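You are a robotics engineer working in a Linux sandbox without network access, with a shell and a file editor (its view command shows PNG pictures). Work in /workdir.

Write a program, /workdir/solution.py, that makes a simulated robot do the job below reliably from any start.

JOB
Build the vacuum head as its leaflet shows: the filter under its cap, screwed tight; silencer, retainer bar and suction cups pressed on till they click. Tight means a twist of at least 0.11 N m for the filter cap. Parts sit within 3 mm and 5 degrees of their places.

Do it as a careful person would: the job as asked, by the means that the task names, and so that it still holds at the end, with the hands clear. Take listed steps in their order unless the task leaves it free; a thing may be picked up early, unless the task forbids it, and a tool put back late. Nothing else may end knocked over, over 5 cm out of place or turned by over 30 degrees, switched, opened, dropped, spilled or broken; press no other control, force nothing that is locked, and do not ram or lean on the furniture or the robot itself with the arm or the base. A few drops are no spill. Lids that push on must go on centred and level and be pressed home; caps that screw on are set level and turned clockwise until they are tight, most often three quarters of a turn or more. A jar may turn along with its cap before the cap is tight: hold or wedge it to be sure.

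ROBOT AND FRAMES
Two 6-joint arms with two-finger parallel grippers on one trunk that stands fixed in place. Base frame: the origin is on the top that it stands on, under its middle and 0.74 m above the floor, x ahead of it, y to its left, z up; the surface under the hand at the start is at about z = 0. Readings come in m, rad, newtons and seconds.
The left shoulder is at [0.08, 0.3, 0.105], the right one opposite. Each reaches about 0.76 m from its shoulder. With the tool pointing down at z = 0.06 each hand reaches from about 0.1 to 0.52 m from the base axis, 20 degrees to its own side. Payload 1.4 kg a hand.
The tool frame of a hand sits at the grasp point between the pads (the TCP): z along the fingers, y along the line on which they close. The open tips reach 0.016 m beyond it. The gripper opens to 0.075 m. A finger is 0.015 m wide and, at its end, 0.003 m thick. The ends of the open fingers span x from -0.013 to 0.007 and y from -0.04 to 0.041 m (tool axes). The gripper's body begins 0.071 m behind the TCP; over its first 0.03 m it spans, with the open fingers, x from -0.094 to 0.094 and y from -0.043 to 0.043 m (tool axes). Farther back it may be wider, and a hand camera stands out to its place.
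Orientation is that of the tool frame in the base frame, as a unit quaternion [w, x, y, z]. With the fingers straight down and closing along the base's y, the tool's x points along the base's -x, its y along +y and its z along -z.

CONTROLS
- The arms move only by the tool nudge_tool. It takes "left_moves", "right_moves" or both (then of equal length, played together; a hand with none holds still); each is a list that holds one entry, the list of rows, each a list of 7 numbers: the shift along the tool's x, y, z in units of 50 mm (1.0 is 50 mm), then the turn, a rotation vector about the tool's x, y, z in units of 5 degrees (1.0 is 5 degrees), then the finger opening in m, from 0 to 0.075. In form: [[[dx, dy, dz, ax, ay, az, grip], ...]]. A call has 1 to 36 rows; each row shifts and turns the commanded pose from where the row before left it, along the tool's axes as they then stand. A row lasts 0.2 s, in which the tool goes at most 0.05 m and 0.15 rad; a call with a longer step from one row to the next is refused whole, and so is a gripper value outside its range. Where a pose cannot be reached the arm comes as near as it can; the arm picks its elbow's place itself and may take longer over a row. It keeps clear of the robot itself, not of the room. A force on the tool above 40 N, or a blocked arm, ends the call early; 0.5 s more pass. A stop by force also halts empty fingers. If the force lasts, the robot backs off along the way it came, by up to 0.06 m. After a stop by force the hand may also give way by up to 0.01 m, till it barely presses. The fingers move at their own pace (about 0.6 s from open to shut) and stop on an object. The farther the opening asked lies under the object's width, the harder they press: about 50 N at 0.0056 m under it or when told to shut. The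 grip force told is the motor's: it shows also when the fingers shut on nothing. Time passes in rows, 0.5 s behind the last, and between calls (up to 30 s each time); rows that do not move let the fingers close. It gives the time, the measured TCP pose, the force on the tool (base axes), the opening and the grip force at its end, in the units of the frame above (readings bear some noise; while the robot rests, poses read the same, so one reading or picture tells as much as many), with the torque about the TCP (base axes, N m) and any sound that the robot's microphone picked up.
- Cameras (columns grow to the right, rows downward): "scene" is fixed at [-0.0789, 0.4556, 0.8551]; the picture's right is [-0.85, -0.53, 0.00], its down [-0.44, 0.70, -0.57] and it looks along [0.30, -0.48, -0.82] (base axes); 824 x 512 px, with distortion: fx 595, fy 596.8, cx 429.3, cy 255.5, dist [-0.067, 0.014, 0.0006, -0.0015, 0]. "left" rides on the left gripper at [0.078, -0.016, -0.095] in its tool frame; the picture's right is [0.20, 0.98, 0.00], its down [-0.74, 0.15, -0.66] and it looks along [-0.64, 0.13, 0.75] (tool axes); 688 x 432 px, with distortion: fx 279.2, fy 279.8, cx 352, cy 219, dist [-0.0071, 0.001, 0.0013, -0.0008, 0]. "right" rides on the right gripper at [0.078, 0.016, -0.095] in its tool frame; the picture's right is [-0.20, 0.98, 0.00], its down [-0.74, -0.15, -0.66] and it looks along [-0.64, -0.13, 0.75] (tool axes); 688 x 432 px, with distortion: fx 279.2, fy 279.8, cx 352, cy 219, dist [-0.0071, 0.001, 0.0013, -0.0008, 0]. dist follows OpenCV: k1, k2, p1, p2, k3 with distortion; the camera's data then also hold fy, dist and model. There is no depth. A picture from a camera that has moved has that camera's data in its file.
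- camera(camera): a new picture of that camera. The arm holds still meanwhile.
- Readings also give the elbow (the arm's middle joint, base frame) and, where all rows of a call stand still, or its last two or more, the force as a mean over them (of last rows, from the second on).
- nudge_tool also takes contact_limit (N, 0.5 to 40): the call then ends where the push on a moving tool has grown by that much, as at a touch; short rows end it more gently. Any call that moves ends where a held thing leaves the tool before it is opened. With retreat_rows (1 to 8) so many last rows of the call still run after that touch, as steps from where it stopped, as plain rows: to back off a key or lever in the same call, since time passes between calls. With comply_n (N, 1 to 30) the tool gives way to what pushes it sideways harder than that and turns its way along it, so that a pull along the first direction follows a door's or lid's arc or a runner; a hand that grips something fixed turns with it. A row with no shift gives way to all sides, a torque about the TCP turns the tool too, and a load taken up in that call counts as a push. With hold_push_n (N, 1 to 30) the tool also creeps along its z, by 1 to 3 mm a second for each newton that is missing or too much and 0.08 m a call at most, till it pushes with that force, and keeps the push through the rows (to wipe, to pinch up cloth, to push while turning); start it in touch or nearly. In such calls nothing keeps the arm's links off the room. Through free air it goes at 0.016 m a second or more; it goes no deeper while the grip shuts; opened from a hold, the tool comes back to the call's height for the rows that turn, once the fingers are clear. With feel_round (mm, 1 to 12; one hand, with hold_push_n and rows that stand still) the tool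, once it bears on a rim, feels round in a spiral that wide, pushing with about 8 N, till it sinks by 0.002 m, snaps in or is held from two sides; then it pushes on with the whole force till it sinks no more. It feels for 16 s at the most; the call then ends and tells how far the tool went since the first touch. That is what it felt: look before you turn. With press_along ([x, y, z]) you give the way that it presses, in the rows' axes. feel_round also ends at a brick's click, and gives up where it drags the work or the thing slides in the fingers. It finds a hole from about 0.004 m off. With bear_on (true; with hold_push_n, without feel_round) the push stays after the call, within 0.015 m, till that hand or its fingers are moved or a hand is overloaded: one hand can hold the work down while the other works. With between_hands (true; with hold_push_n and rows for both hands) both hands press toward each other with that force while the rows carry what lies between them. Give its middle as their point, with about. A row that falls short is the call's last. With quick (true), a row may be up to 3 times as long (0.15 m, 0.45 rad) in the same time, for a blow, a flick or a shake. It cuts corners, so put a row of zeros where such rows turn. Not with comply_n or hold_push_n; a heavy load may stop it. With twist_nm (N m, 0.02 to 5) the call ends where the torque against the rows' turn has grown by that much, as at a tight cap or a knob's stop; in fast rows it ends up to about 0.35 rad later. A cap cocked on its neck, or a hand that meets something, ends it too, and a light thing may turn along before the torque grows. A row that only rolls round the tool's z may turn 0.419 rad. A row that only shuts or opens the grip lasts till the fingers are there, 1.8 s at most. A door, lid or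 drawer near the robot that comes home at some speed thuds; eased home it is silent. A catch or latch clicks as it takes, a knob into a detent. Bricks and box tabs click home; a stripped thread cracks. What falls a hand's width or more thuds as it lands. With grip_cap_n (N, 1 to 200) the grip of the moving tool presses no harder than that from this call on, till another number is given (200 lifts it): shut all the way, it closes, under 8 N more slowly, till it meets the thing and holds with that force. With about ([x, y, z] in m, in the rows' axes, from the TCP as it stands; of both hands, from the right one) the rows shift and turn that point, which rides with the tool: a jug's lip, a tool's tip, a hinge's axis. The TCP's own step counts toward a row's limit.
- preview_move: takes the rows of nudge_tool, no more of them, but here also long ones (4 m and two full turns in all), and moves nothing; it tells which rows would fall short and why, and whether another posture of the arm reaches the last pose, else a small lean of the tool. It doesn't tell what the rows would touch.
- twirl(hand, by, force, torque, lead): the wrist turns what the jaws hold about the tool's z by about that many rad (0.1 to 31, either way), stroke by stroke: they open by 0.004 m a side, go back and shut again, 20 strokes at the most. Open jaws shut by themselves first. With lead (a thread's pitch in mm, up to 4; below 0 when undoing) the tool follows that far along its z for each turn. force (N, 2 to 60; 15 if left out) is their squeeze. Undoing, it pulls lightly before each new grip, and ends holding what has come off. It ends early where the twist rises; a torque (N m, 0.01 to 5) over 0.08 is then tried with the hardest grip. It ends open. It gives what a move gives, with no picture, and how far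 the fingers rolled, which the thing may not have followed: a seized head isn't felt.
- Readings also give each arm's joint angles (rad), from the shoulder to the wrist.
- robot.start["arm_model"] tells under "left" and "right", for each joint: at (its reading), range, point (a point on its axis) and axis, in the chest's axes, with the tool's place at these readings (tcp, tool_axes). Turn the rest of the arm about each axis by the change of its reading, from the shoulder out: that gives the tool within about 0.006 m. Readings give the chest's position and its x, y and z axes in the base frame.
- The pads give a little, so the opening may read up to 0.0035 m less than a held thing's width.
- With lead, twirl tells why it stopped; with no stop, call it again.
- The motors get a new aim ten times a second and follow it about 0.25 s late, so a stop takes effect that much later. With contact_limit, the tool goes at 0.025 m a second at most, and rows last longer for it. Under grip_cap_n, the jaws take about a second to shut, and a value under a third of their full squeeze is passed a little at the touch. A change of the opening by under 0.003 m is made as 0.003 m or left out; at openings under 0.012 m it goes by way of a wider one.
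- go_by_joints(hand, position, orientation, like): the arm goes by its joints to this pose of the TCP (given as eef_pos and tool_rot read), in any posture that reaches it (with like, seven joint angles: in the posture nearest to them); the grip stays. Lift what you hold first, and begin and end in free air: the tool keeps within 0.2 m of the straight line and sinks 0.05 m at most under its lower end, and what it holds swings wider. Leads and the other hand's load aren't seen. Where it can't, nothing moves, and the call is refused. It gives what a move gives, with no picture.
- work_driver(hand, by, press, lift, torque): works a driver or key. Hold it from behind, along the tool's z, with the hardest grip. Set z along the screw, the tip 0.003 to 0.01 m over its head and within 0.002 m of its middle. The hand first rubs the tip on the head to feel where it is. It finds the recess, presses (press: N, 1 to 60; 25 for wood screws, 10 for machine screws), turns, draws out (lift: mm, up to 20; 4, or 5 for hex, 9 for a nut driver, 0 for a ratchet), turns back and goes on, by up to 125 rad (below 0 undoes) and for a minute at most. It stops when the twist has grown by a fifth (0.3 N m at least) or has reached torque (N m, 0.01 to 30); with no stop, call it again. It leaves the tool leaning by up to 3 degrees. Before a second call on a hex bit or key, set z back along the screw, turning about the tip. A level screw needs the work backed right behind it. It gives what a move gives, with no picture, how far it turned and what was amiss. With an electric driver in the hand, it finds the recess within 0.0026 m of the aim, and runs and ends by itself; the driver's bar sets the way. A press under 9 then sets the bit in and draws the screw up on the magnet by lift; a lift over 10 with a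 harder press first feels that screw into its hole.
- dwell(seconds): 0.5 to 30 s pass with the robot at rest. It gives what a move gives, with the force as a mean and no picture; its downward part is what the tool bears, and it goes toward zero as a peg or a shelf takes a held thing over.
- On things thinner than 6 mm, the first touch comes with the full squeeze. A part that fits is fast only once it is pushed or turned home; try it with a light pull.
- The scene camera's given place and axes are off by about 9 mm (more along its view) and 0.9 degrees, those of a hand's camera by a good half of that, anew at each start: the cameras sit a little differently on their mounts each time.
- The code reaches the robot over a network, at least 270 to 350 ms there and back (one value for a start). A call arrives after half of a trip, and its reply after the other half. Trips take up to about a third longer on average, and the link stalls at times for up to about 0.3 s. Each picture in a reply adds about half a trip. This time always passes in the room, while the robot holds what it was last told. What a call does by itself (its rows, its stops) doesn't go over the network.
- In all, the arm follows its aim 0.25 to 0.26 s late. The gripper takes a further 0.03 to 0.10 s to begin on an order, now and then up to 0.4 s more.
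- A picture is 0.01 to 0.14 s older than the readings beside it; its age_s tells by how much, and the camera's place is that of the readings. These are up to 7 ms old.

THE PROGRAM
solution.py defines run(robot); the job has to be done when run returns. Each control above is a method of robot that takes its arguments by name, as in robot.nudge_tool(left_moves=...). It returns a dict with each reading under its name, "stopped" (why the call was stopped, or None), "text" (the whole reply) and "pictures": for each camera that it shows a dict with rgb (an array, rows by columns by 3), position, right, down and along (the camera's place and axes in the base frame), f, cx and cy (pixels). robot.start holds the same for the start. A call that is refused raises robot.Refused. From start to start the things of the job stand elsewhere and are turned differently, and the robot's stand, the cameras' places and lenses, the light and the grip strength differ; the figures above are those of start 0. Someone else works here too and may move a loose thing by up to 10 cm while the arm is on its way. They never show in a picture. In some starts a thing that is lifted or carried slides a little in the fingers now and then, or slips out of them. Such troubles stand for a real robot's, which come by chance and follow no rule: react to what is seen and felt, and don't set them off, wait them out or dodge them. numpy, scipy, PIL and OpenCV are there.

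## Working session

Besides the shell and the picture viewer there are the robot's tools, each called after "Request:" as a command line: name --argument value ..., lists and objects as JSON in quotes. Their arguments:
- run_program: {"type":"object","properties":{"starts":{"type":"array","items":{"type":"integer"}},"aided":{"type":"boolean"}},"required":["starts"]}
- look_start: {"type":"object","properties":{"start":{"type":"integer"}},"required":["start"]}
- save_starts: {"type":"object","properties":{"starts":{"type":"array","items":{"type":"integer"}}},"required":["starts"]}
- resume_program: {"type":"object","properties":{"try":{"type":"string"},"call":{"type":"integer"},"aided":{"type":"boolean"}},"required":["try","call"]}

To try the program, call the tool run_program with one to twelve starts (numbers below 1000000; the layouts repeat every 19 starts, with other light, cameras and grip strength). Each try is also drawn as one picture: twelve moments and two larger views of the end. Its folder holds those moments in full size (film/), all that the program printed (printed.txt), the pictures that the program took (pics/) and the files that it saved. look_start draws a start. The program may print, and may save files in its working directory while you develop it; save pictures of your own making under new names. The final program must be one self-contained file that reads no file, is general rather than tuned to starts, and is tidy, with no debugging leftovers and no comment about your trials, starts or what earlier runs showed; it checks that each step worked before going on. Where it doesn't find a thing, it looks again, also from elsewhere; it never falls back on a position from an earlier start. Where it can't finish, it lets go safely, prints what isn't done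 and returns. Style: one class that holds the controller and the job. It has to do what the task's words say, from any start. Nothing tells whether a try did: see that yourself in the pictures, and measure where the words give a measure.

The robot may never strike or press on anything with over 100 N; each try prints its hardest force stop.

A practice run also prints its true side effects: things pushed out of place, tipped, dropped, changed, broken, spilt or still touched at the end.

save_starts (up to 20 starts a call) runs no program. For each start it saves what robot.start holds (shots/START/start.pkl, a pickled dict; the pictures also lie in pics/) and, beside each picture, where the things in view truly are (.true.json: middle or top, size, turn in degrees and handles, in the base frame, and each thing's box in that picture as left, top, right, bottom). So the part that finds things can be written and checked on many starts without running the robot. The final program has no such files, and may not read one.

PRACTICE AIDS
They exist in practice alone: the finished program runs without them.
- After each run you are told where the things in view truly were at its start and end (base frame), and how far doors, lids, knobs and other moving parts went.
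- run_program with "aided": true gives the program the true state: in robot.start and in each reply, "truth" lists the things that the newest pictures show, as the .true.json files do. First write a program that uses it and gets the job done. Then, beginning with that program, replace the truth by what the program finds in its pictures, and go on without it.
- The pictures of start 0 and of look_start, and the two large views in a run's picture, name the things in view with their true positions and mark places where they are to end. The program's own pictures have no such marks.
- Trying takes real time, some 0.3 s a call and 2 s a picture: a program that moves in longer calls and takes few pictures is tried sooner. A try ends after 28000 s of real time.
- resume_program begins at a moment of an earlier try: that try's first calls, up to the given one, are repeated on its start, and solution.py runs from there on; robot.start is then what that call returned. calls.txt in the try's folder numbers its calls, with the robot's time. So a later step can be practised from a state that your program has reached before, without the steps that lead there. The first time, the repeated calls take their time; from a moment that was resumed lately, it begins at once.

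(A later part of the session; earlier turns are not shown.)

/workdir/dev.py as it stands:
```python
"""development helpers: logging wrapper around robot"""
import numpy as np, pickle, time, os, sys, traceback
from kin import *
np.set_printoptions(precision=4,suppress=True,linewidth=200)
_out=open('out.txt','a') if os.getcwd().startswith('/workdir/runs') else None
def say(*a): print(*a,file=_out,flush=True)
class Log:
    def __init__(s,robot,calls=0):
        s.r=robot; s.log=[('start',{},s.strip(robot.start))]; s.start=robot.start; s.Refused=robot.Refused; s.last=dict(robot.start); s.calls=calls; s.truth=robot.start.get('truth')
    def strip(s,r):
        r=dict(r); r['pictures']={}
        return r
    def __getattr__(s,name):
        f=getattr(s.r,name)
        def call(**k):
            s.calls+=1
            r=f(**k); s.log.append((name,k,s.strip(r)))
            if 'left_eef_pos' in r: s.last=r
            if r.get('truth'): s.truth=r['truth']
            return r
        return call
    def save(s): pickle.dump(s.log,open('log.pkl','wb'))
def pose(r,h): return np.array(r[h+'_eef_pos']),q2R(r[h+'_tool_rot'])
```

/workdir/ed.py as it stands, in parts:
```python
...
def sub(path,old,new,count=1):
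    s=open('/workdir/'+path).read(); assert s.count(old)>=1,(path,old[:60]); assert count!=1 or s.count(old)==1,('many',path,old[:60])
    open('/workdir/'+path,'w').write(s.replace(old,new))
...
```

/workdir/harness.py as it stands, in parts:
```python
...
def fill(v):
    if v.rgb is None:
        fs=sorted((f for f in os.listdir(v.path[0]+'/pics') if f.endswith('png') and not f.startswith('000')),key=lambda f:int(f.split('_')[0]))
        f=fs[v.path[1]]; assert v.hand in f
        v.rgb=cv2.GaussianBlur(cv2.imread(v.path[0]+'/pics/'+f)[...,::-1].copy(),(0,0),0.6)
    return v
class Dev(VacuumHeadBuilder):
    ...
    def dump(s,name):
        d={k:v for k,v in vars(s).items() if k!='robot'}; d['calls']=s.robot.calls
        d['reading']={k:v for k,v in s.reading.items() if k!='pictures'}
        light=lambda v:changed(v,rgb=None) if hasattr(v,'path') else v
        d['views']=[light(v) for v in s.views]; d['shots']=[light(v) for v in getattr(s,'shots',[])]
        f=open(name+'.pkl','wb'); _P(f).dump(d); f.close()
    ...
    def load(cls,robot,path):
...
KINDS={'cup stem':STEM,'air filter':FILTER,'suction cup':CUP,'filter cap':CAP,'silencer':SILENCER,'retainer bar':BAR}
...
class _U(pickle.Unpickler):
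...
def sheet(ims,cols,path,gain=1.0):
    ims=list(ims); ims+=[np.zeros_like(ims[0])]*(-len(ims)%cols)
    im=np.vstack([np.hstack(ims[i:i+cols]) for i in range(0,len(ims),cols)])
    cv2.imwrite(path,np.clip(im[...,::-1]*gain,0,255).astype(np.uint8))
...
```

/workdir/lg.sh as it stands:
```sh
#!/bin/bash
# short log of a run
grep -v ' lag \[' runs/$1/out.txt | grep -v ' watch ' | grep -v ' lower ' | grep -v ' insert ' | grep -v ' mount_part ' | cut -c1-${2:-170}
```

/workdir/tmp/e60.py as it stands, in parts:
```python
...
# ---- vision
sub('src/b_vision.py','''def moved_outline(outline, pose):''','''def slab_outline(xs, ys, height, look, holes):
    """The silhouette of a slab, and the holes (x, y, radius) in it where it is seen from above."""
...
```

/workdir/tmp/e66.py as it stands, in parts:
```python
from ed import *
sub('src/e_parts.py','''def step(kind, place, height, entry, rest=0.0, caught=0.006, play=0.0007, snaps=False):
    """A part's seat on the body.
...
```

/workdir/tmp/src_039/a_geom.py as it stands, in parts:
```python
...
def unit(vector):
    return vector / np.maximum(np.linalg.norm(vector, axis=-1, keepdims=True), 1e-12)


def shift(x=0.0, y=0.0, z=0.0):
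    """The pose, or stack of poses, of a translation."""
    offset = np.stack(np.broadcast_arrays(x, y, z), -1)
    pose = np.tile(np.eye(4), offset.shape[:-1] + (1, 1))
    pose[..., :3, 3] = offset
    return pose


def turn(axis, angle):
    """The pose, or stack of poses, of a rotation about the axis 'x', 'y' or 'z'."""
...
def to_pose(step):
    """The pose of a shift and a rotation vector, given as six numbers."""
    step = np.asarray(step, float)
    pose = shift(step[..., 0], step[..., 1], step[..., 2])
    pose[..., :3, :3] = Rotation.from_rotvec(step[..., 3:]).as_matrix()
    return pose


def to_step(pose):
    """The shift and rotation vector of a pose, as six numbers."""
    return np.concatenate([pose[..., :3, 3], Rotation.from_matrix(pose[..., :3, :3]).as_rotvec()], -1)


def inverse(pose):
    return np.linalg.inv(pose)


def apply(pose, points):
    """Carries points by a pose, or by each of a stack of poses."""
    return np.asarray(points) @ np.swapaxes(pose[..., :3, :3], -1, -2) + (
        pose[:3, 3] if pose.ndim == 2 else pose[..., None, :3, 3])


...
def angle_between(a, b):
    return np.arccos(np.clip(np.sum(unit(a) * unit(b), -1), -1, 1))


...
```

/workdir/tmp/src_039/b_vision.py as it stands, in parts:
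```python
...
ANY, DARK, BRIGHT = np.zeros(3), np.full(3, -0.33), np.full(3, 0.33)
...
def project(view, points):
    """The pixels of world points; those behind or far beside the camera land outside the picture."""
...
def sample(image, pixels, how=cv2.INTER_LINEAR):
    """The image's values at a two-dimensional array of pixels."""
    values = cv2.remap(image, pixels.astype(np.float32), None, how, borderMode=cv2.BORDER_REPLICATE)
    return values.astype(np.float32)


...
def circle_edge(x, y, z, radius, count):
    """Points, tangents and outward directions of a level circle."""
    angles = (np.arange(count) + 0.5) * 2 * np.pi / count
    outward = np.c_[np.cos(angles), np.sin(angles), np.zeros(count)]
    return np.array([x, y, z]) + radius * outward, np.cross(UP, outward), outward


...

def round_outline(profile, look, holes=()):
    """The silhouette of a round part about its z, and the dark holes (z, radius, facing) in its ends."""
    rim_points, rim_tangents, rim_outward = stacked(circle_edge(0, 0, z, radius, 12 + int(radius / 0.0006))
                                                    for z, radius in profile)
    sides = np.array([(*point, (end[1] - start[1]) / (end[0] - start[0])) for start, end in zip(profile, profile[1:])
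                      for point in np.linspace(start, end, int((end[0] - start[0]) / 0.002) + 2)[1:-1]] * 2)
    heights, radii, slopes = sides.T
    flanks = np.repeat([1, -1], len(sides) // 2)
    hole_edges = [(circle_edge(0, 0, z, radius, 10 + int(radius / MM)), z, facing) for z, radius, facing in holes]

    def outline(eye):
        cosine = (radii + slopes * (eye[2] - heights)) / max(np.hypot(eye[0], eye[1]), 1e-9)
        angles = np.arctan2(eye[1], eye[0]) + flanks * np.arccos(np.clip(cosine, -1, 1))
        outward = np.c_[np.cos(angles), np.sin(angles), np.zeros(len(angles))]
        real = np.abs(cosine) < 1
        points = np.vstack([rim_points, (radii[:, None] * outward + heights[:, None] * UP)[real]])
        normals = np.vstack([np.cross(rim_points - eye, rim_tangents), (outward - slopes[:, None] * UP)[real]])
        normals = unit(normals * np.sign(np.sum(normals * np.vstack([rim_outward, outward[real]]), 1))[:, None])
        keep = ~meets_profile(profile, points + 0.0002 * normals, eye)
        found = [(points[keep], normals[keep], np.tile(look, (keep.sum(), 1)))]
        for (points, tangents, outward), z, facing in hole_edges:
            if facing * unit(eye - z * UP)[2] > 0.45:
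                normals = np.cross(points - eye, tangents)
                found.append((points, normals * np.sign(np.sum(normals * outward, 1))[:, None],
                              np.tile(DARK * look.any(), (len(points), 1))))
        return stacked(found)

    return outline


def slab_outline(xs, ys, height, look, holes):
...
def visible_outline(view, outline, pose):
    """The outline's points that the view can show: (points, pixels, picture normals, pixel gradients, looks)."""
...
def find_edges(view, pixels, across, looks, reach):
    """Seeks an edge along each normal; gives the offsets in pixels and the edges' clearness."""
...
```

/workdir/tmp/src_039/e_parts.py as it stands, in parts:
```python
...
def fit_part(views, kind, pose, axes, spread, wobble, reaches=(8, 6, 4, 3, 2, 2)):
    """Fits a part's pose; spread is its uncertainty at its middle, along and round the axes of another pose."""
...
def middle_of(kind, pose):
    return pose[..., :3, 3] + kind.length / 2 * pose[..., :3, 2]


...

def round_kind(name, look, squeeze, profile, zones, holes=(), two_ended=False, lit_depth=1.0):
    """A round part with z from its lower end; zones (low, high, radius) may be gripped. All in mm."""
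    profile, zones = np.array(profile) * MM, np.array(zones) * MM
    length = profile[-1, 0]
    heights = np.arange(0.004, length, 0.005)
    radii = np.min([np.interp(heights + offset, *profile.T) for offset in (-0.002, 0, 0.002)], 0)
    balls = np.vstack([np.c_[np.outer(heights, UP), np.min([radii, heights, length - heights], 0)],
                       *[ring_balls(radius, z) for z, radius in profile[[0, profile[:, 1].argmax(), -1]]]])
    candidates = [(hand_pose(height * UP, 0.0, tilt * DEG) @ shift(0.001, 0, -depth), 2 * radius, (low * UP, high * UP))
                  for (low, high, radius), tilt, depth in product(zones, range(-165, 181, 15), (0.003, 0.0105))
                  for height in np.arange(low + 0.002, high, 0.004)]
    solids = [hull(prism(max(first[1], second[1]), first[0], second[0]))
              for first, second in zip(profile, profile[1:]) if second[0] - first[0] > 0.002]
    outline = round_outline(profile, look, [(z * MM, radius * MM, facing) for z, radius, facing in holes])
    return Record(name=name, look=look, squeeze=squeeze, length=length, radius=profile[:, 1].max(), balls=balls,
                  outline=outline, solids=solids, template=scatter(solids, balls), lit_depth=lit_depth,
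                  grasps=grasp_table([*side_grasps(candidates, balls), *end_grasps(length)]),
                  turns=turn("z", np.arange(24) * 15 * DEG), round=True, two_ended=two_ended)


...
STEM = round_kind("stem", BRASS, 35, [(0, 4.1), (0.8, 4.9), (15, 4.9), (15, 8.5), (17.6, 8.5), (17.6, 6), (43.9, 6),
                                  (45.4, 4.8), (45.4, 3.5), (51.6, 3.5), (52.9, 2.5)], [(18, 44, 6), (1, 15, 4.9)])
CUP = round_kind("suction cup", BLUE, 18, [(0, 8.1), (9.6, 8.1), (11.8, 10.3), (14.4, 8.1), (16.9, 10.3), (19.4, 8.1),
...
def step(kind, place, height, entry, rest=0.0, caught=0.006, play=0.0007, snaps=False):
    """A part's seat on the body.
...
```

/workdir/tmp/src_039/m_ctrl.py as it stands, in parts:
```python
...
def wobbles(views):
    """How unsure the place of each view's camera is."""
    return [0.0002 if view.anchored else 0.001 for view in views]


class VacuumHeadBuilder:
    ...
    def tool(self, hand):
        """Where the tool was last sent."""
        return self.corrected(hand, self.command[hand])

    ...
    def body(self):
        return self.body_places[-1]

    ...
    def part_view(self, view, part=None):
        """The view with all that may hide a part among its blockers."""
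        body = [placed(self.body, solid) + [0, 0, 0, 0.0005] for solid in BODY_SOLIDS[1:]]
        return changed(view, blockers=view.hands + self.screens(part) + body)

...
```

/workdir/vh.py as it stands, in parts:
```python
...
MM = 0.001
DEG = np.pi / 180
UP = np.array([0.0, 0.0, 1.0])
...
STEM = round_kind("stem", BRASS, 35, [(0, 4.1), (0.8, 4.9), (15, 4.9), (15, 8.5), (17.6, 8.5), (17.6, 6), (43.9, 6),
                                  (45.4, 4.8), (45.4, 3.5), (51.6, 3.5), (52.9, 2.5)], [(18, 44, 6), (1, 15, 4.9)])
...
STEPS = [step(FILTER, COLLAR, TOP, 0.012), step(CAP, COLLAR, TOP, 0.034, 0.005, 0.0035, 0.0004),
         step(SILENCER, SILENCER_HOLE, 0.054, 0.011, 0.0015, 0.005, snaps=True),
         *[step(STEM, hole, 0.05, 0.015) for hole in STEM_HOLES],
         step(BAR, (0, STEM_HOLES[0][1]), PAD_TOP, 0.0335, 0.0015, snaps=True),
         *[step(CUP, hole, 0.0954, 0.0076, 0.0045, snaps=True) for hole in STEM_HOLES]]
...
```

View /workdir/tmp/m.png

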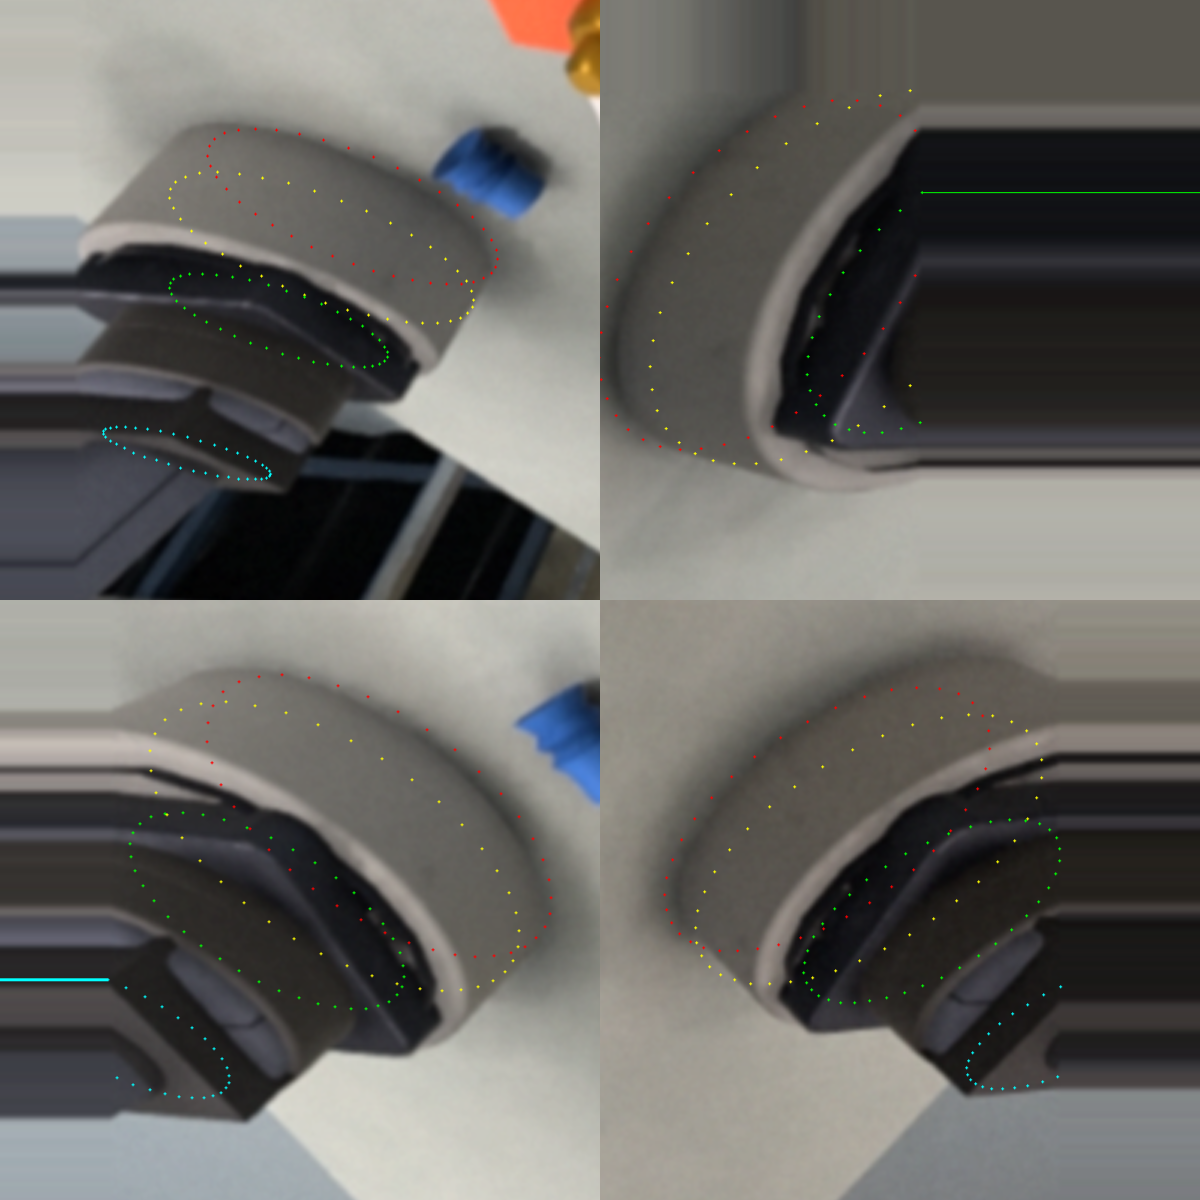

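```bash
cd /workdir && export OMP_NUM_THREADS=1 OPENBLAS_NUM_THREADS=1 && cat > t72.py <<'E'
"""t72.py RUN step call...: replays fit_held on pairs of views, starting from the true pose guess; draws overlays"""
from harness import *
run,k=sys.argv[1],int(sys.argv[2]); b=Dev.load(None,'%s/s%d'%(run,k)); e=Dev.load(None,run+'/end'); step=STEPS[k]
part=[p for p in b.parts if p.kind is step.kind and not p.mounted][0]
def zoom(v,pose,half=0.04):
    c=project(v,middle_of(part.kind,pose)); r=half*v.focal[0]/np.linalg.norm(v.pose[:3,3]-pose[:3,3]); s=200/r
    M=np.array([[s,0,200-s*c[0]],[0,s,200-s*c[1]]]); im=cv2.warpAffine(np.clip(v.rgb*1.3,0,255).astype(np.uint8),M,(400,400),flags=cv2.INTER_CUBIC)
    pts,px,ac,sl,lk=visible_outline(v,part.kind.outline,pose)
    if len(px):
        off,cl=find_edges(v,px,ac,lk,2)
        for p,o,q in zip(px,off,cl): cv2.circle(im,tuple(np.rint(M@[*p,1]).astype(int)),2,(0,255,0) if q>0 and abs(o)<1.2 else (255,0,0),-1)
    return im[::-1,::-1].copy()
ims=[]
for c in map(int,sys.argv[3:]):
    views=[fill(v) for v in e.shots if v.call in (c,c+1)]; T=views[0].truth
    bt=[t for t in T if t['name']=='vacuum head body'][0]; B=inverse(shift(*bt['centre'][:2])@turn('z',bt['yaw']*DEG))
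    t=min((t for t in T if KINDS.get(t['name']) is part.kind),key=lambda t:np.linalg.norm(apply(B,t['centre'])-step.seat[:3,3]-[0,0,0.04]))
    mid=apply(b.body@B,t['centre']); tool=views[0].tool; part.hand=views[0].hand; sh=[b.part_view(v,part) for v in views]
    print(c,'true tilt',t['tilt'])
    for ang in (-6,0,6):
        P=shift(*mid)@to_pose([0,0,0,*(tool[:3,1]*ang*DEG)])@shift(z=-part.kind.length/2)
        f=fit_part(sh,part.kind,P,tool,[0.003,0.0006,0.003,0.01,0.06,0.01],wobbles(views))
        tl=np.degrees(np.cross(UP,f.pose[:3,2])@tool[:3,:3])
        print('  from',ang,'-> tilt',tl.round(1),'q%.2f/%d'%(f.quality,f.count),'mid err',((middle_of(part.kind,f.pose)-mid)*1000).round(1),'sigma',np.degrees(np.sqrt(np.linalg.inv(f.information+np.diag([1e5,3e6,1e5,1e4,1,1e4]))[4,4])).round(1))
        if ang!=0 or 1: ims.append([zoom(v,f.pose) for v in sh])
sheet([i[0] for i in ims[:3]]+[i[1] for i in ims[:3]],3,'tmp/m.png')
E
python3 t72.py 039_start252 3 341 338 347 350
```

```text
341 true tilt 1
  from -6 -> tilt [-0.7 -4.1 -0. ] q0.76/79 mid err [0.3 0.3 2. ] sigma 0.6
  from 0 -> tilt [-0.7 -3.9 -0. ] q0.72/79 mid err [0.3 0.2 1.8] sigma 0.6
  from 6 -> tilt [-0.2  0.2 -0. ] q0.84/83 mid err [0.2 1.3 1.4] sigma 0.5
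338 true tilt 1
  from -6 -> tilt [-0.8 -4.4  0. ] q0.81/79 mid err [0.  0.5 2.1] sigma 0.6
  from 0 -> tilt [-0.7 -3.7  0. ] q0.77/81 mid err [0.1 0.1 1.5] sigma 0.7
  from 6 -> tilt [ 0.3 -0.   0. ] q0.86/86 mid err [-0.3  1.1  1. ] sigma 0.5
347 true tilt 5
  from -6 -> tilt [-0.4  0.  -0. ] q0.86/80 mid err [ 0.6 -0.1  0.9] sigma 0.5
  from 0 -> tilt [-0.5  0.6 -0.1] q0.75/80 mid err [ 0.7 -0.1  0.8] sigma 0.6
  from 6 -> tilt [-0.1  2.8 -0. ] q0.76/83 mid err [0.5 0.4 0.5] sigma 0.9
350 true tilt 5
  from -6 -> tilt [-0.  -0.8  0. ] q0.88/80 mid err [ 0.3 -0.1  1.7] sigma 0.5
  from 0 -> tilt [-0.1 -0.5  0. ] q0.85/80 mid err [ 0.3 -0.2  1.5] sigma 0.5
  from 6 -> tilt [-0.2  1.1 -0. ] q0.77/81 mid err [ 0.4 -0.1  1.2] sigma 0.8
```

View /workdir/tmp/m.png

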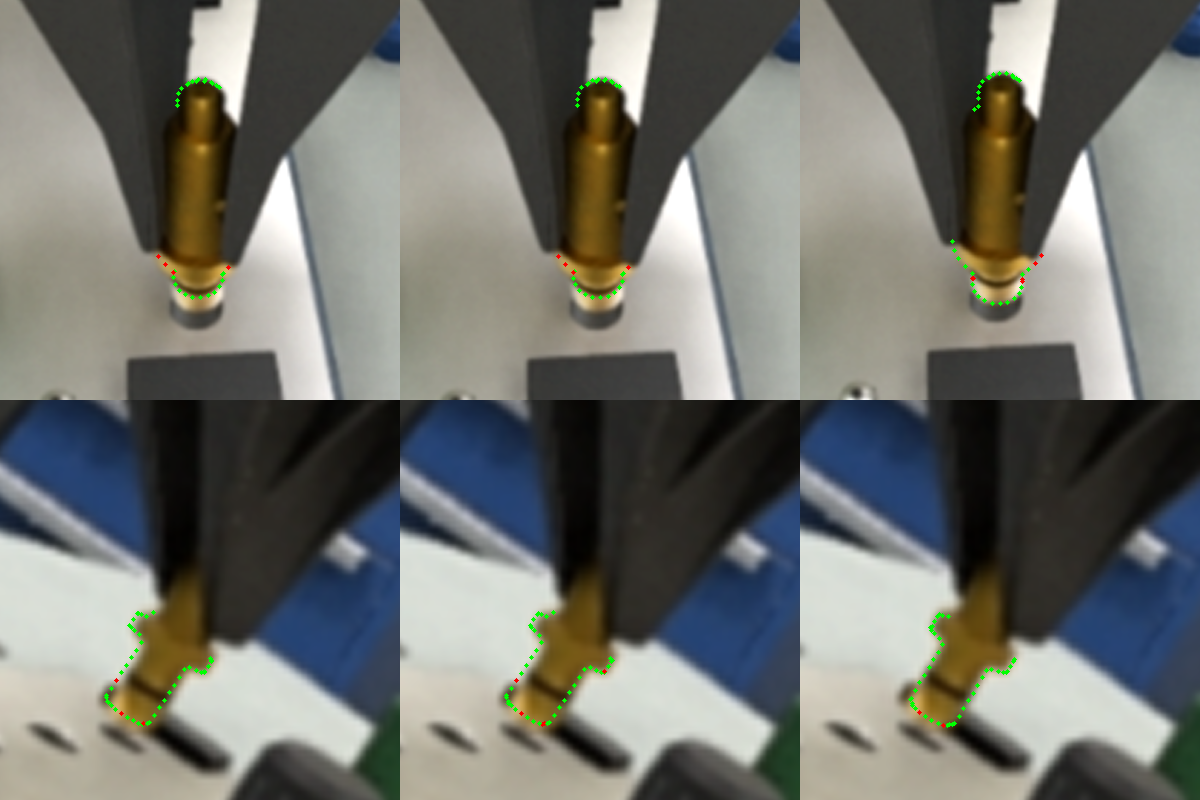

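```bash
cd /workdir && sed -n '/#406 t782 cpu103 pick/,/#467/p' runs/039_start250/out.txt | cut -c1-140; echo ...; sed -n '/#650 t1125/,/=== step 3/p' runs/039_start250/out.txt | cut -c1-140; echo; bash lg.sh 039_start260 190 | sed -n '/step 2 /,/step 3 /p' | cut -c1-140 | head -50
```

```text
  #406 t782 cpu103 pick silencer left T[ 0 -7 33] 0.0194 0.0120
    take left True w 18.2 of 19.4 N 33.1 err [-0.   1.1 -0.2] tilt 45 h 18 q1.00/63
  #416 t826 cpu104 insert silencer silencer T[216 112  87]
    #419 t837 cpu106 watch right silencer L3
    held 2 [True, True] d [-2.1  0.1  3.3] ang 0.5 q0.76/105 at [39.8 30.8 94.4] true [39.5 31.  94. ] tilt 1
    lined 4 [True, True] q0.72/106 miss [-0.2 -0.2  1.2] at [40.2 31.2 92.6] true [39.5 31.  92. ] tilt 1
    #435 t859 cpu109 lower left 0.0147
      #436 lag [-0.3  0.2  1.8] z 104.9 F [ 0.5 -0.  -0.1] Tz 0.0 w 0.0182
      #437 lag [0.3 0.9 1.4] z 101.6 F [-0.2 -0.4  0.5] Tz 0.03 w 0.0182
      #438 lag [0.3 0.6 1.5] z 98.7 F [-0.2  0.   0.2] Tz 0.01 w 0.0182
      #439 lag [0.  0.4 1.8] z 96.0 F [0.9 1.1 5.8] Tz 0.03 w 0.0182
      -> 0.0034
    #439 t867 cpu109 push silencer
      #440 lag [-0.1  0.3  2. ] z 96.2 F [1.1 1.  5.6] Tz -0.01 w 0.0182
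      #442 lag [-4.6 -4.8 14.6] z 93.5 F [-2.3 -1.5 14.2] Tz 0.2 w 0.0182
      #444 lag [-9.  -9.5 23.1] z 92.3 F [-3.4 -1.7 22.9] Tz 0.45 w 0.0182
      #446 lag [-14.4 -14.5  31.4] z 91.1 F [-5.3 -2.  25.8] Tz 0.78 w 0.0182
      #448 lag [-20.2 -19.4  37.5] z 88.2 F [-7.4 -5.8 26.2] Tz 0.8 w 0.0182
      #450 lag [-26.6 -24.   44.2] z 86.3 F [-7.3 -7.6 30. ] Tz 0.51 w 0.0182
      #451 lag [-0.8  0.   9.4] z 95.2 F [ 1.6  9.2 23. ] Tz 0.51 w 0.0182
    #453 anchor left True q0.64/96 [ 1.2 -1.4 -3.3]
    lined 2 [True, True] q0.70/107 miss [ 0.3 -0.1  0. ] at [40.2 30.7 91.5] true [39.5 31.  91. ] tilt 1
    #462 t891 cpu110 lower left 0.0135
      #463 lag [1.  0.3 2. ] z 103.4 F [-0.2  0.   0.2] Tz 0.0 w 0.0182
      #464 lag [0.1 0.  2.4] z 100.8 F [-0.2  0.3  0.9] Tz 0.03 w 0.0182
      #465 lag [0.2 0.2 2.3] z 97.7 F [-0.   0.1  0.1] Tz -0.05 w 0.0182
      #466 lag [0.  0.8 3.9] z 96.2 F [-0.7  0.2  5.1] Tz 0.02 w 0.0182
      #467 lag [-0.7  0.2  6.9] z 96.3 F [ 1.2  3.1 14. ] Tz 0.15 w 0.0182
...
    #650 t1125 cpu123 push silencer
      #651 lag [-0.1  0.8  1. ] z 95.5 F [1.2 0.  4.2] Tz -0.02 w 0.0182
      #653 lag [-4.6 -5.5 13.1] z 92.4 F [-3.7 -2.5  7.6] Tz 0.31 w 0.0182
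      #655 lag [ -9.2 -10.   21.2] z 90.7 F [-3.5 -2.6 18.7] Tz 0.46 w 0.0182
      #657 lag [-13.9 -15.   29.7] z 89.8 F [-8.5 -6.6 22.6] Tz 0.76 w 0.0182
      #659 lag [-19.5 -19.9  37.5] z 88.6 F [-8.1 -7.8 25.9] Tz 0.75 w 0.0182
      #661 lag [-25.7 -24.9  45.2] z 87.7 F [-9.  -8.3 27. ] Tz 0.91 w 0.0182
      #663 !! ['heard: snap'] None
      #663 lag [-32.4 -30.7  50.7] z 85.1 F [-10.2  -9.6  29.8] Tz 1.0 w 0.0182
      #664 lag [-2.4  3.4  5.6] z 91.2 F [-2.  -2.  22.4] Tz -0.04 w 0.0182
  #665 !! [] stopped in row 1 (left hand): the force on the tool passed its limit at 40 N (the readings are from after the stop); the comman
  #668 anchor left True q0.83/96 [ 1.4 -3.   1.3]
  seat offset -0.0016 tilt 0.5 [True, True] q ['q0.91/99', 'q0.93/99', 'q0.65/124'] true [39.5 31.6 77. ] tilt 0
=== step 3 stem call 668

=== step 2 silencer call 268
  #268 t567 cpu69 pick silencer right T[ 0  7 41] 0.0194 0.0120
    take right True w 18.7 of 19.4 N 31.6 err [-2.  -0.4  0.3] tilt 44 h 18 q1.00/62
    held 2 [True, True] d [-1.8  0.2  3.5] ang 0.7 q0.33/91 at [40.4 32.5 94.7] true [39.8 32.9 98. ] tilt 1
    held 2 [True, True] d [ 6.3  0.5 -6.8] ang 0.5 q0.64/88 at [ 40.8  30.1 102.8] true [39.9 30.9 97. ] tilt 1
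    held 2 [True, True] d [-1.7 -0.3  2. ] ang 0.5 q0.25/112 at [40.4 30.2 87.8] true [39.9 30.9 84. ] tilt 1
    held 2 [True, True] d [ 1.3  0.2 -1.6] ang 0.3 q0.35/116 at [39.5 31.6 93.1] true [38.8 32.8 88. ] tilt 1
    lined 4 [True, True] q0.32/111 miss [-0.6  0.   1.8] at [40.  31.5 93.3] true [39.8 32.9 87. ] tilt 1
      -> 0.0091
    held 2 [True, True] d [-1.5 -0.3  1.7] ang 0.6 q0.27/113 at [40.3 31.1 89.5] true [39.9 31.9 86. ] tilt 1
    held 2 [True, True] d [-1.  -0.4  1.2] ang 1.2 q0.20/106 at [41.3 32.  91.1] true [40.9 31.9 89. ] tilt 1
    held 2 [True, True] d [-0.7 -0.3  1.1] ang 0.3 q0.31/116 at [40.5 31.5 90.2] true [39.9 30.9 89. ] tilt 1
    lined 2 [True, True] q0.31/116 miss [ 0.   0.2 -1.2] at [40.5 31.5 90.2] true [39.9 30.9 89. ] tilt 1
      -> 0.0084
    lined 1 [True, True] q0.29/117 miss [ 0.4 -0.1 -0.6] at [39.1 30.4 90.9] true [39.  29.8 90. ] tilt 1
      -> 0.0054
    lined 4 [True, True] q0.28/115 miss [-0.7  0.1  0.4] at [41.  30.9 91.8] true [41.  29.9 91. ] tilt 1
      -> 0.0093
    lined 5 [True, True] q0.31/116 miss [-0.1  0.3 -0.9] at [39.8 32.4 90.6] true [39.9 31.9 90. ] tilt 2
      -> 0.0085
    lined 4 [True, True] q0.33/117 miss [-0.2  0.7 -0.6] at [39.9 29.8 90.8] true [40.  29.9 90. ] tilt 2
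      -> 0.0062
    lined 4 [True, True] q0.25/114 miss [0.6 0.5 0.2] at [42.3 30.9 91.6] true [42. 30. 91.] tilt 2
      -> 0.0097
    lined 2 [True, True] q0.71/87 miss [ 0.4 -0.4 -0.8] at [37.9 31.3 90.6] true [37.9 30.7 90. ] tilt 2
      -> 0.0060
    held 2 [True, True] d [-1.2 -0.5  1.1] ang 0.8 q0.34/116 at [38.3 31.8 87.3] true [38.9 30.8 88. ] tilt 2
    held 2 [True, True] d [ 1.   0.5 -1.1] ang 0.4 q0.22/114 at [41.5 28.9 94.8] true [42.1 28.  94. ] tilt 2
    lined 2 [True, True] q0.70/87 miss [-0.3  0.  -0.5] at [40.7 29.4 91. ] true [41.1 28.9 90. ] tilt 2
      -> 0.0085
    lined 1 [True, True] q0.23/117 miss [-0.3 -0.3 -0.2] at [40.6 33.4 91.2] true [40.8 32.9 91. ] tilt 2
      -> 0.0094
    held 2 [True, True] d [ 3.6  1.2 -4.7] ang 1.5 q0.68/91 at [42.3 32.1 97.1] true [42.8 33.1 91. ] tilt 2
    held 2 [True, True] d [-1.4 -0.3  2. ] ang 0.2 q0.57/90 at [36.9 30.3 91.8] true [37.  30.7 88. ] tilt 3
    held 2 [True, True] d [-2.1 -0.6  2.4] ang 1.4 q0.23/115 at [38.5 30.9 87.6] true [38.9 30.8 87. ] tilt 2
    lined 5 [True, True] q0.35/117 miss [-0.3  0.7  0.3] at [38.8 30.2 91.8] true [39.  29.8 91. ] tilt 2
      -> 0.0067
    lined 1 [True, True] q0.25/115 miss [-0.  -0.1  0.8] at [42.3 30.7 92.2] true [42. 30. 92.] tilt 2
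      -> 0.0095
    SETBACK it does not go into its place
  SETBACK it does not go into its place
    lined 5 [True, True] q0.80/97 miss [ 0.1 -0.  -0.1] at [40.  31.  91.3] true [39.9 30.9 90. ] tilt 3
      -> 0.0096
    lined 2 [True, True] q0.83/99 miss [ 0.3  0.1 -0.5] at [40.6 31.2 91. ] true [40.9 30.9 90. ] tilt 3
      -> 0.0092
    lined 5 [True, True] q0.86/97 miss [-0.4 -0.3 -0.4] at [38.7 31.2 91.1] true [38.9 30.8 90. ] tilt 4
      -> 0.0023
    #523 t940 cpu110 push silencer
      #532 !! ['heard: snap'] None
  seat offset 0.0002 tilt 0.1 [True, True] q ['q0.94/115', 'q0.94/115', 'q0.94/115'] true [39.9 30.9 77. ] tilt 0
```

```bash
cd /workdir && cat > t73.py <<'E'
"""pushes: peak force, rest force after easing"""
import re,glob,sys
for kind in ('silencer','retainer bar','suction cup'):
    out=[]
    for f in sorted(sum((glob.glob('runs/%s_*/out.txt'%r) for r in sys.argv[1:]),[])):
        L=open(f).read().splitlines()
        for i,l in enumerate(L):
            if ' push '+kind in l:
                rows=[]; snap=False
                for m in L[i+1:]:
                    if 'snap' in m: snap=True; continue
                    g=re.search(r'lag \[(.*?)\] z ([\d.]+) F \[(.*?)\]',m)
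                    if not g: break
                    rows.append((list(map(float,g[1].split())),float(g[2]),list(map(float,g[3].split()))))
                if len(rows)>1: out.append('%s%s:%.0f/%.0f(l%.0f)'%(f[14:17],'' if snap else 'X',max(r[2][2] for r in rows[:-1]),rows[-1][2][2],rows[-1][0][2]))
    print(kind,' '.join(out[:45]))
E
python3 t73.py 035 036 039
```

```text
silencer 209:16/19(l7) 209X:28/14(l7) 210:16/5(l1) 212:11/2(l1) 213:28/17(l8) 213X:33/14(l5) 214:18/5(l3) 216:14/4(l7) 220:26/13(l7) 220X:27/12(l6) 223:17/3(l2) 224:18/7(l4) 227:14/3(l5) 230:16/12(l11) 230X:28/15(l6) 230X:25/12(l6) 234:14/5(l5) 236:12/5(l8) 237:13/3(l7) 238:15/4(l2) 239:26/12(l6) 239X:29/15(l6) 240:15/6(l5) 241:15/7(l5) 244:18/7(l7) 246:13/3(l6) 247:15/17(l6) 248:14/2(l1) 250X:30/23(l9) 250X:31/24(l12) 250X:28/23(l13) 250X:36/26(l10) 250X:28/22(l10) 250:30/22(l6) 252:19/5(l8) 254:15/5(l8) 256:16/5(l3) 258:14/8(l3) 260:26/20(l4) 262:17/6(l4) 265:18/6(l5)
retainer bar 209:24/12(l6) 209X:31/12(l5) 210:20/9(l6) 212:20/4(l1) 213:27/16(l8) 213X:34/10(l7) 214:19/8(l1) 216:22/4(l2) 220:25/11(l7) 220X:25/14(l9) 223:22/7(l9) 224:18/17(l4) 227:15/5(l3) 230:26/11(l6) 230X:25/9(l6) 234:23/5(l2) 236:21/6(l3) 237:23/5(l2) 238:21/6(l4) 239:24/15(l8) 239X:26/10(l5) 240:20/2(l3) 241:20/3(l2) 244:21/8(l2) 246:20/7(l2) 247:19/4(l4) 248:14/6(l3) 250:20/8(l2) 252:13/10(l1) 254:21/-0(l1) 256:18/4(l3) 258:19/8(l5) 260:22/6(l3) 262:19/17(l4) 265:20/11(l3)
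suction cup 209:24/10(l5) 209X:27/13(l6) 209:24/9(l5) 209X:26/11(l5) 209:23/9(l5) 209X:26/11(l6) 209:21/8(l6) 209X:27/12(l7) 210:11/1(l1) 210:12/0(l0) 210:12/4(l4) 210:11/1(l2) 212:12/4(l1) 212:11/3(l0) 212:12/3(l-0) 212:13/0(l-0) 213X:14/4(l2) 213X:28/14(l6) 213:24/4(l2) 213X:28/11(l6) 213:20/5(l4) 213X:31/12(l5) 213:20/8(l5) 213X:32/15(l5) 214:12/-1(l-0) 214:12/1(l-1) 214:12/5(l2) 214:12/6(l1) 216:12/4(l1) 216:10/0(l0) 216:11/-1(l1) 216:12/-0(l-0) 220:22/9(l5) 220X:25/8(l5) 220:25/9(l6) 220X:26/6(l3) 220:21/10(l5) 220X:25/5(l2) 220:22/9(l4) 220X:27/12(l6) 220X:23/8(l12) 223:14/2(l2) 223:10/2(l-0) 223:14/6(l2) 223:13/4(l3)
```

```bash
cd /workdir && export OMP_NUM_THREADS=1 OPENBLAS_NUM_THREADS=1 && cat > t74.py <<'E'
"""body displacement implied by the anchors of view pairs"""
from harness import *
import harness,glob
harness.fill=lambda v:v
for d in sorted(sum((glob.glob('runs/%s*'%r) for r in sys.argv[1:]),[])):
    D=harness._U(open(d+'/end.pkl','rb')).load(); sh=D['shots']; body=D['body_places'][-1]; out=[]
    for v,w in zip(sh,sh[1:]):
        if w.call==v.call+1 and v.hand!=w.hand and v.anchored and w.anchored:
            m=np.array([to_step(inverse(body)@u.tool@inverse(u.fix)@inverse(u.tool)@body)[[0,1,5]]*[1000,1000,57.3] for u in (v,w)])
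            both=np.where(m[0]*m[1]>0,np.sign(m[0])*np.abs(m).min(0),0)
            out.append((v.call,np.hypot(*both[:2]),abs(both[2]),np.hypot(*m.mean(0)[:2]),abs(m.mean(0)[2])))
    o=np.array(out); print(d[5:],len(o),'agreed xy p50/p95/max',np.percentile(o[:,1],[50,95,100]).round(1),'yaw',np.percentile(o[:,2],[50,95,100]).round(2),'| mean xy',np.percentile(o[:,3],[50,95,100]).round(1),'yaw',np.percentile(o[:,4],[50,95,100]).round(2),'at',int(o[o[:,2].argmax(),0]))
    if '250' in d: print(o[(o[:,0]>600)&(o[:,0]<960)].round(1)[::2].tolist())
E
python3 t74.py 039 036
```

```text
036_start230 74 agreed xy p50/p95/max [0.2 0.6 1. ] yaw [0.01 0.13 0.31] | mean xy [0.5 1.  1.4] yaw [0.06 0.19 0.32] at 334
036_start234 66 agreed xy p50/p95/max [0.  0.5 0.9] yaw [0.01 0.08 0.14] | mean xy [0.4 0.7 1. ] yaw [0.07 0.14 0.17] at 433
036_start236 53 agreed xy p50/p95/max [0.1 0.5 0.8] yaw [0.   0.05 0.13] | mean xy [0.4 1.1 1.3] yaw [0.03 0.11 0.21] at 619
036_start237 78 agreed xy p50/p95/max [0.  0.5 1.6] yaw [0.01 0.08 0.11] | mean xy [0.6 1.1 1.9] yaw [0.04 0.16 0.25] at 453
036_start238 66 agreed xy p50/p95/max [0.1 0.6 1.3] yaw [0.   0.09 0.18] | mean xy [0.3 1.1 1.5] yaw [0.05 0.11 0.37] at 192
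036_start239 87 agreed xy p50/p95/max [0.2 0.7 1.5] yaw [0.   0.1  0.15] | mean xy [0.5 1.1 1.9] yaw [0.04 0.16 0.19] at 1003
036_start240 119 agreed xy p50/p95/max [0.3 0.7 0.9] yaw [0.01 0.1  0.16] | mean xy [0.6 1.1 1.6] yaw [0.06 0.27 0.29] at 171
036_start241 69 agreed xy p50/p95/max [0.1 0.5 0.7] yaw [0.   0.08 0.16] | mean xy [0.4 0.9 1. ] yaw [0.03 0.12 0.21] at 594
036_start244 66 agreed xy p50/p95/max [0.1 0.6 0.7] yaw [0.   0.06 0.13] | mean xy [0.4 1.3 1.4] yaw [0.05 0.14 0.14] at 138
036_start246 72 agreed xy p50/p95/max [0.2 0.6 0.8] yaw [0.   0.1  0.11] | mean xy [0.4 0.9 1. ] yaw [0.05 0.12 0.13] at 517
039_start247 81 agreed xy p50/p95/max [0.1 0.5 0.8] yaw [0.01 0.1  0.17] | mean xy [0.5 1.1 1.2] yaw [0.06 0.13 0.18] at 436
039_start248 55 agreed xy p50/p95/max [0.1 0.4 1. ] yaw [0.   0.1  0.13] | mean xy [0.3 0.7 1.2] yaw [0.07 0.14 0.24] at 515
039_start250 133 agreed xy p50/p95/max [0.1 0.9 2.1] yaw [0.04 0.25 0.75] | mean xy [0.6 1.3 2.2] yaw [0.12 0.97 1.23] at 733
[[603.0, 0.7, 0.1, 1.2, 0.3], [612.0, 0.6, 0.1, 0.7, 0.2], [633.0, 0.0, 0.0, 0.7, 0.3], [639.0, 0.6, 0.1, 0.9, 0.3], [645.0, 0.9, 0.1, 1.1, 0.3], [684.0, 2.1, 0.2, 2.2, 0.7], [690.0, 1.6, 0.2, 1.8, 0.7], [704.0, 1.5, 0.2, 1.7, 0.7], [724.0, 0.0, 0.6, 0.4, 1.2], [730.0, 0.0, 0.2, 1.0, 0.9], [736.0, 0.2, 0.2, 1.1, 0.9], [744.0, 0.2, 0.2, 1.1, 1.0], [750.0, 0.0, 0.2, 0.8, 1.0], [764.0, 0.3, 0.2, 1.1, 0.9], [784.0, 0.2, 0.3, 0.7, 1.1], [791.0, 0.0, 0.1, 0.6, 0.9], [797.0, 0.0, 0.1, 0.7, 0.9], [805.0, 0.0, 0.2, 0.9, 0.9], [811.0, 0.0, 0.2, 0.9, 1.0], [817.0, 0.0, 0.2, 1.4, 1.0], [930.0, 0.0, 0.0, 0.0, 0.0], [944.0, 0.1, 0.1, 0.3, 0.1]]
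039_start252 151 agreed xy p50/p95/max [0.2 0.7 1. ] yaw [0.04 0.12 0.14] | mean xy [0.6 1.  1.1] yaw [0.09 0.19 0.21] at 610
039_start254 78 agreed xy p50/p95/max [0.2 0.8 0.9] yaw [0.   0.1  0.19] | mean xy [0.6 1.1 1.5] yaw [0.03 0.16 0.19] at 767
039_start256 83 agreed xy p50/p95/max [0.3 0.8 0.9] yaw [0.02 0.11 0.19] | mean xy [0.5 1.  1.4] yaw [0.08 0.18 0.22] at 281
039_start258 55 agreed xy p50/p95/max [0.2 0.7 0.9] yaw [0.02 0.1  0.2 ] | mean xy [0.5 1.1 1.4] yaw [0.05 0.29 0.32] at 590
039_start260 127 agreed xy p50/p95/max [0.4 0.7 0.9] yaw [0.   0.06 0.1 ] | mean xy [0.7 1.  1.3] yaw [0.03 0.09 0.17] at 649
039_start262 63 agreed xy p50/p95/max [0.3 1.  1.2] yaw [0.   0.11 0.17] | mean xy [0.6 1.1 1.3] yaw [0.05 0.14 0.21] at 161
039_start265 124 agreed xy p50/p95/max [0.1 0.6 0.8] yaw [0.   0.09 0.12] | mean xy [0.5 1.  1.3] yaw [0.03 0.13 0.18] at 372
```

```bash
cd /workdir && export OMP_NUM_THREADS=1 OPENBLAS_NUM_THREADS=1 && cat > t75.py <<'E'
"""collects pairs of views of held stems over their holes, with the truth"""
from harness import *
import glob,harness
cases=[]
for d in sorted(sum((glob.glob('runs/%s*'%r) for r in sys.argv[1:]),[])):
    e=harness._U(open(d+'/end.pkl','rb')).load(); sh=e['shots']
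    for k in (3,4,5,6):
        lo,hi=[harness._U(open(d+'/s%d.pkl'%j,'rb')).load()['calls'] for j in (k,k+1)]; n=0
        for v,w in zip(sh,sh[1:]):
            if lo<v.call<hi and w.call==v.call+1 and v.hand!=w.hand and v.anchored and w.anchored and 0.004<v.opening<0.02 and n<5:
                cases.append((d[5:],k,v.call)); n+=1
pickle.dump(cases,open('tmp/stemcases.pkl','wb')); print(len(cases))
E
python3 t75.py 036 039; cat > t76.py <<'E'
"""stem fits on the collected pairs"""
from harness import *
import harness
cases=pickle.load(open('tmp/stemcases.pkl','rb')); part_no,parts=int(sys.argv[1]),int(sys.argv[2]); runs=sorted({c[0] for c in cases})[part_no::parts]
res=[]; prof=[]
for run in runs:
    sh=harness._U(open('runs/'+run+'/end.pkl','rb')).load()['shots']
    for k in (3,4,5,6):
        b=Dev.load(None,'%s/s%d'%(run,k+1)); step=STEPS[k]; part=[p for p in b.parts if p.step is step][0]
        for c in [c[2] for c in cases if c[:2]==(run,k)]:
            views=[fill(v) for v in sh if v.call in (c,c+1)]; T=views[0].truth
            bt=[t for t in T if t['name']=='vacuum head body']
            if not bt: continue
            bt=bt[0]; B=inverse(shift(*bt['centre'][:2])@turn('z',bt['yaw']*DEG))
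            t=min((t for t in T if KINDS.get(t['name']) is STEM),key=lambda t:np.linalg.norm(apply(B,t['centre'])-step.seat[:3,3]-[0,0,0.045]))
            mid=apply(b.body@B,t['centre']); tool=views[0].tool; seen=[b.part_view(v,part) for v in views]
            if t['tilt']>8 or np.linalg.norm(mid-tool[:3,3])>0.04: continue
            for ang,dz in ((-3,0.002),(0,0),(3,-0.002)):
                P=shift(*mid+dz*UP)@to_pose([0,0,0,*(tool[:3,1]*ang*DEG)])@shift(z=-STEM.length/2)
                f=fit_part(seen,STEM,P,tool,[0.003,0.0006,0.003,0.01,0.06,0.01],wobbles(views))
                res.append((run,k,c,abs(np.degrees(angle_between(f.pose[:3,2],UP))-t['tilt']),(middle_of(STEM,f.pose)-mid)[2]*1000,f.quality))
                if ang==0 and f.quality>0.85:
                    for v in views:
                        eye=apply(inverse(f.pose),v.pose[:3,3]); zs=np.arange(0,15,0.5)*MM
                        if abs(unit(eye)[2])<0.5 and np.linalg.norm(eye)<0.17:
                            pts=apply(f.pose,np.c_[np.outer(np.ones(len(zs)),unit(eye[:2])*0.0049),zs]); g=sample(v.rgb,project(v,pts)[None])[0].sum(1); prof.append(g/np.median(g))
            for v in views: v.rgb=None
pickle.dump((res,prof),open('tmp/stemres%s_%d.pkl'%(sys.argv[3],part_no),'wb'))
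E
cat > t77.py <<'E'
import pickle,sys,numpy as np
for tag in sys.argv[1:]:
    R=[pickle.load(open('tmp/stemres%s_%d.pkl'%(tag,i),'rb')) for i in (0,1)]; res=R[0][0]+R[1][0]; prof=R[0][1]+R[1][1]
    a=np.array([r[3:] for r in res]); print(tag,len(a),'tilt err p50/90/97',np.percentile(a[:,0],[50,90,97]).round(1),'>2.5:',(a[:,0]>2.5).sum(),'z',np.percentile(a[:,1],[3,50,97]).round(1),'q',np.percentile(a[:,2],[3,10,50]).round(2))
    from collections import Counter; print(Counter((r[0][-3:],r[1]) for r in res if r[3]>2.5).most_common(12))
    if prof: print(len(prof),np.median(prof,0).round(2))
E
time (python3 t76.py 0 2 a & python3 t76.py 1 2 a; wait); python3 t77.py a
```

```text
333
a 849 tilt err p50/90/97 [0.6 1.5 3.9] >2.5: 47 z [-0.4  0.5  1.7] q [0.63 0.69 0.78]
[(('247', 3), 13), (('252', 3), 13), (('265', 5), 11), (('254', 6), 5), (('237', 3), 2), (('230', 6), 1), (('262', 3), 1), (('241', 6), 1)]
4 [0.93 0.93 0.95 0.97 0.99 0.99 1.01 1.03 1.02 1.03 1.02 1.   1.01 0.99
 0.99 0.98 0.99 1.   1.01 1.02 1.04 1.02 1.01 1.01 1.01 1.   0.99 1.
 1.03 1.02]
real	0m33.349s
user	1m3.395s
sys	0m1.224s
```

```bash
cd /workdir && export OMP_NUM_THREADS=1 OPENBLAS_NUM_THREADS=1 && sed -i 's/if ang==0 and f.quality>0.85:/if ang==0 and f.quality>0.75:/; s/if abs(unit(eye)\[2\])<0.5 and np.linalg.norm(eye)<0.17:/if abs(unit(eye)[2])<0.7 and np.linalg.norm(eye)<0.2:/' t76.py && (python3 t76.py 0 2 a & python3 t76.py 1 2 a; wait); python3 t77.py a; python3 - <<'E'
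import pickle,numpy as np,cv2
P=np.array(sum((pickle.load(open('/workdir/tmp/stemresa_%d.pkl'%i,'rb'))[1] for i in (0,1)),[]))
cv2.imwrite('/workdir/tmp/m.png',cv2.resize(np.clip(P*150,0,255).astype(np.uint8),(600,500),interpolation=cv2.INTER_NEAREST))
E
```

```text
a 849 tilt err p50/90/97 [0.6 1.5 3.9] >2.5: 47 z [-0.4  0.5  1.7] q [0.63 0.69 0.78]
[(('247', 3), 13), (('252', 3), 13), (('265', 5), 11), (('254', 6), 5), (('237', 3), 2), (('230', 6), 1), (('262', 3), 1), (('241', 6), 1)]
73 [0.91 1.01 1.05 1.12 1.15 1.16 1.15 1.16 1.15 1.13 1.12 1.09 1.   0.85
 0.53 0.34 0.39 0.66 0.97 1.02 1.03 1.02 1.01 1.   0.99 0.98 0.93 0.9
 0.88 0.93]
```

```bash
cd /workdir && export OMP_NUM_THREADS=1 OPENBLAS_NUM_THREADS=1 && cat > tmp/e68.py <<'E'
from ed import *
sub('src/b_vision.py','''def round_outline(profile, look, holes=()):
    """The silhouette of a round part about its z, and the dark holes (z, radius, facing) in its ends."""''','''def round_outline(profile, look, holes, bands):
    """The silhouette of a round part about its z, its dark holes (z, radius, facing) and bands (low, high, radius)."""''')
sub('src/b_vision.py','''for z, radius, facing in holes]

    def outline(eye):''','''for z, radius, facing in holes]
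    band_edges = [(circle_edge(0, 0, z, radius, 20), side)
                  for low, high, radius in bands for z, side in ((low, -1), (high, 1))]

    def outline(eye):''')
sub('src/b_vision.py','''                              np.tile(DARK * look.any(), (len(points), 1))))
''','''                              np.tile(DARK * look.any(), (len(points), 1))))
        for (points, tangents, outward), side in band_edges:
            front = np.sum(unit(eye - points) * outward, 1) > 0.4
            normals = np.cross(points - eye, tangents)[front]
            found.append((points[front], normals * np.sign(side * normals[:, 2:]), np.tile(DARK, (front.sum(), 1))))
''')
sub('src/e_parts.py','profile, zones, holes=(), two_ended','profile, zones, holes=(), bands=(), two_ended')
sub('src/e_parts.py','''for z, radius, facing in holes])
''','''for z, radius, facing in holes],
                            np.array(bands) * MM)
''')
sub('src/e_parts.py','''(52.9, 2.5)], [(18, 44, 6), (1, 15, 4.9)])''','''(52.9, 2.5)], [(18, 44, 6), (1, 15, 4.9)],
                  bands=[(6.7, 8.5, 4.9)])''')
E
PYTHONPATH=. python3 tmp/e68.py && python3 build.py && (python3 t76.py 0 2 b & python3 t76.py 1 2 b; wait); python3 t77.py a b | grep -v "^ \|^7"
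```

```text
a 849 tilt err p50/90/97 [0.6 1.5 3.9] >2.5: 47 z [-0.4  0.5  1.7] q [0.63 0.69 0.78]
[(('247', 3), 13), (('252', 3), 13), (('265', 5), 11), (('254', 6), 5), (('237', 3), 2), (('230', 6), 1), (('262', 3), 1), (('241', 6), 1)]Traceback (most recent call last):
  File "/workdir/t76.py", line 2, in <module>
    from harness import *
  File "/workdir/harness.py", line 4, in <module>
    from vh import *
  File "/workdir/vh.py", line 579, in <module>
    BODY_COLLAR = moved_outline(round_outline(np.array([(TOP, 0.01265), (COLLAR_TOP, 0.01265)]), BRASS), shift(*COLLAR))
                                ~~~~~~~~~~~~~^^^^^^^^^^^^^^^^^^^^^^^^^^^^^^^^^^^^^^^^^^^^^^^^^^^^^^^^^^
TypeError: round_outline() missing 2 required positional arguments: 'holes' and 'bands'
Traceback (most recent call last):
  File "/workdir/t76.py", line 2, in <module>
    from harness import *
  File "/workdir/harness.py", line 4, in <module>
    from vh import *
  File "/workdir/vh.py", line 579, in <module>
    BODY_COLLAR = moved_outline(round_outline(np.array([(TOP, 0.01265), (COLLAR_TOP, 0.01265)]), BRASS), shift(*COLLAR))
                                ~~~~~~~~~~~~~^^^^^^^^^^^^^^^^^^^^^^^^^^^^^^^^^^^^^^^^^^^^^^^^^^^^^^^^^^
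TypeError: round_outline() missing 2 required positional arguments: 'holes' and 'bands'
Traceback (most recent call last):
  File "/workdir/t77.py", line 3, in <module>
    R=[pickle.load(open('tmp/stemres%s_%d.pkl'%(tag,i),'rb')) for i in (0,1)]; res=R[0][0]+R[1][0]; prof=R[0][1]+R[1][1]
                   ~~~~^^^^^^^^^^^^^^^^^^^^^^^^^^^^^^^^^^^^^
FileNotFoundError: [Errno 2] No such file or directory: 'tmp/stemresb_0.pkl'
```

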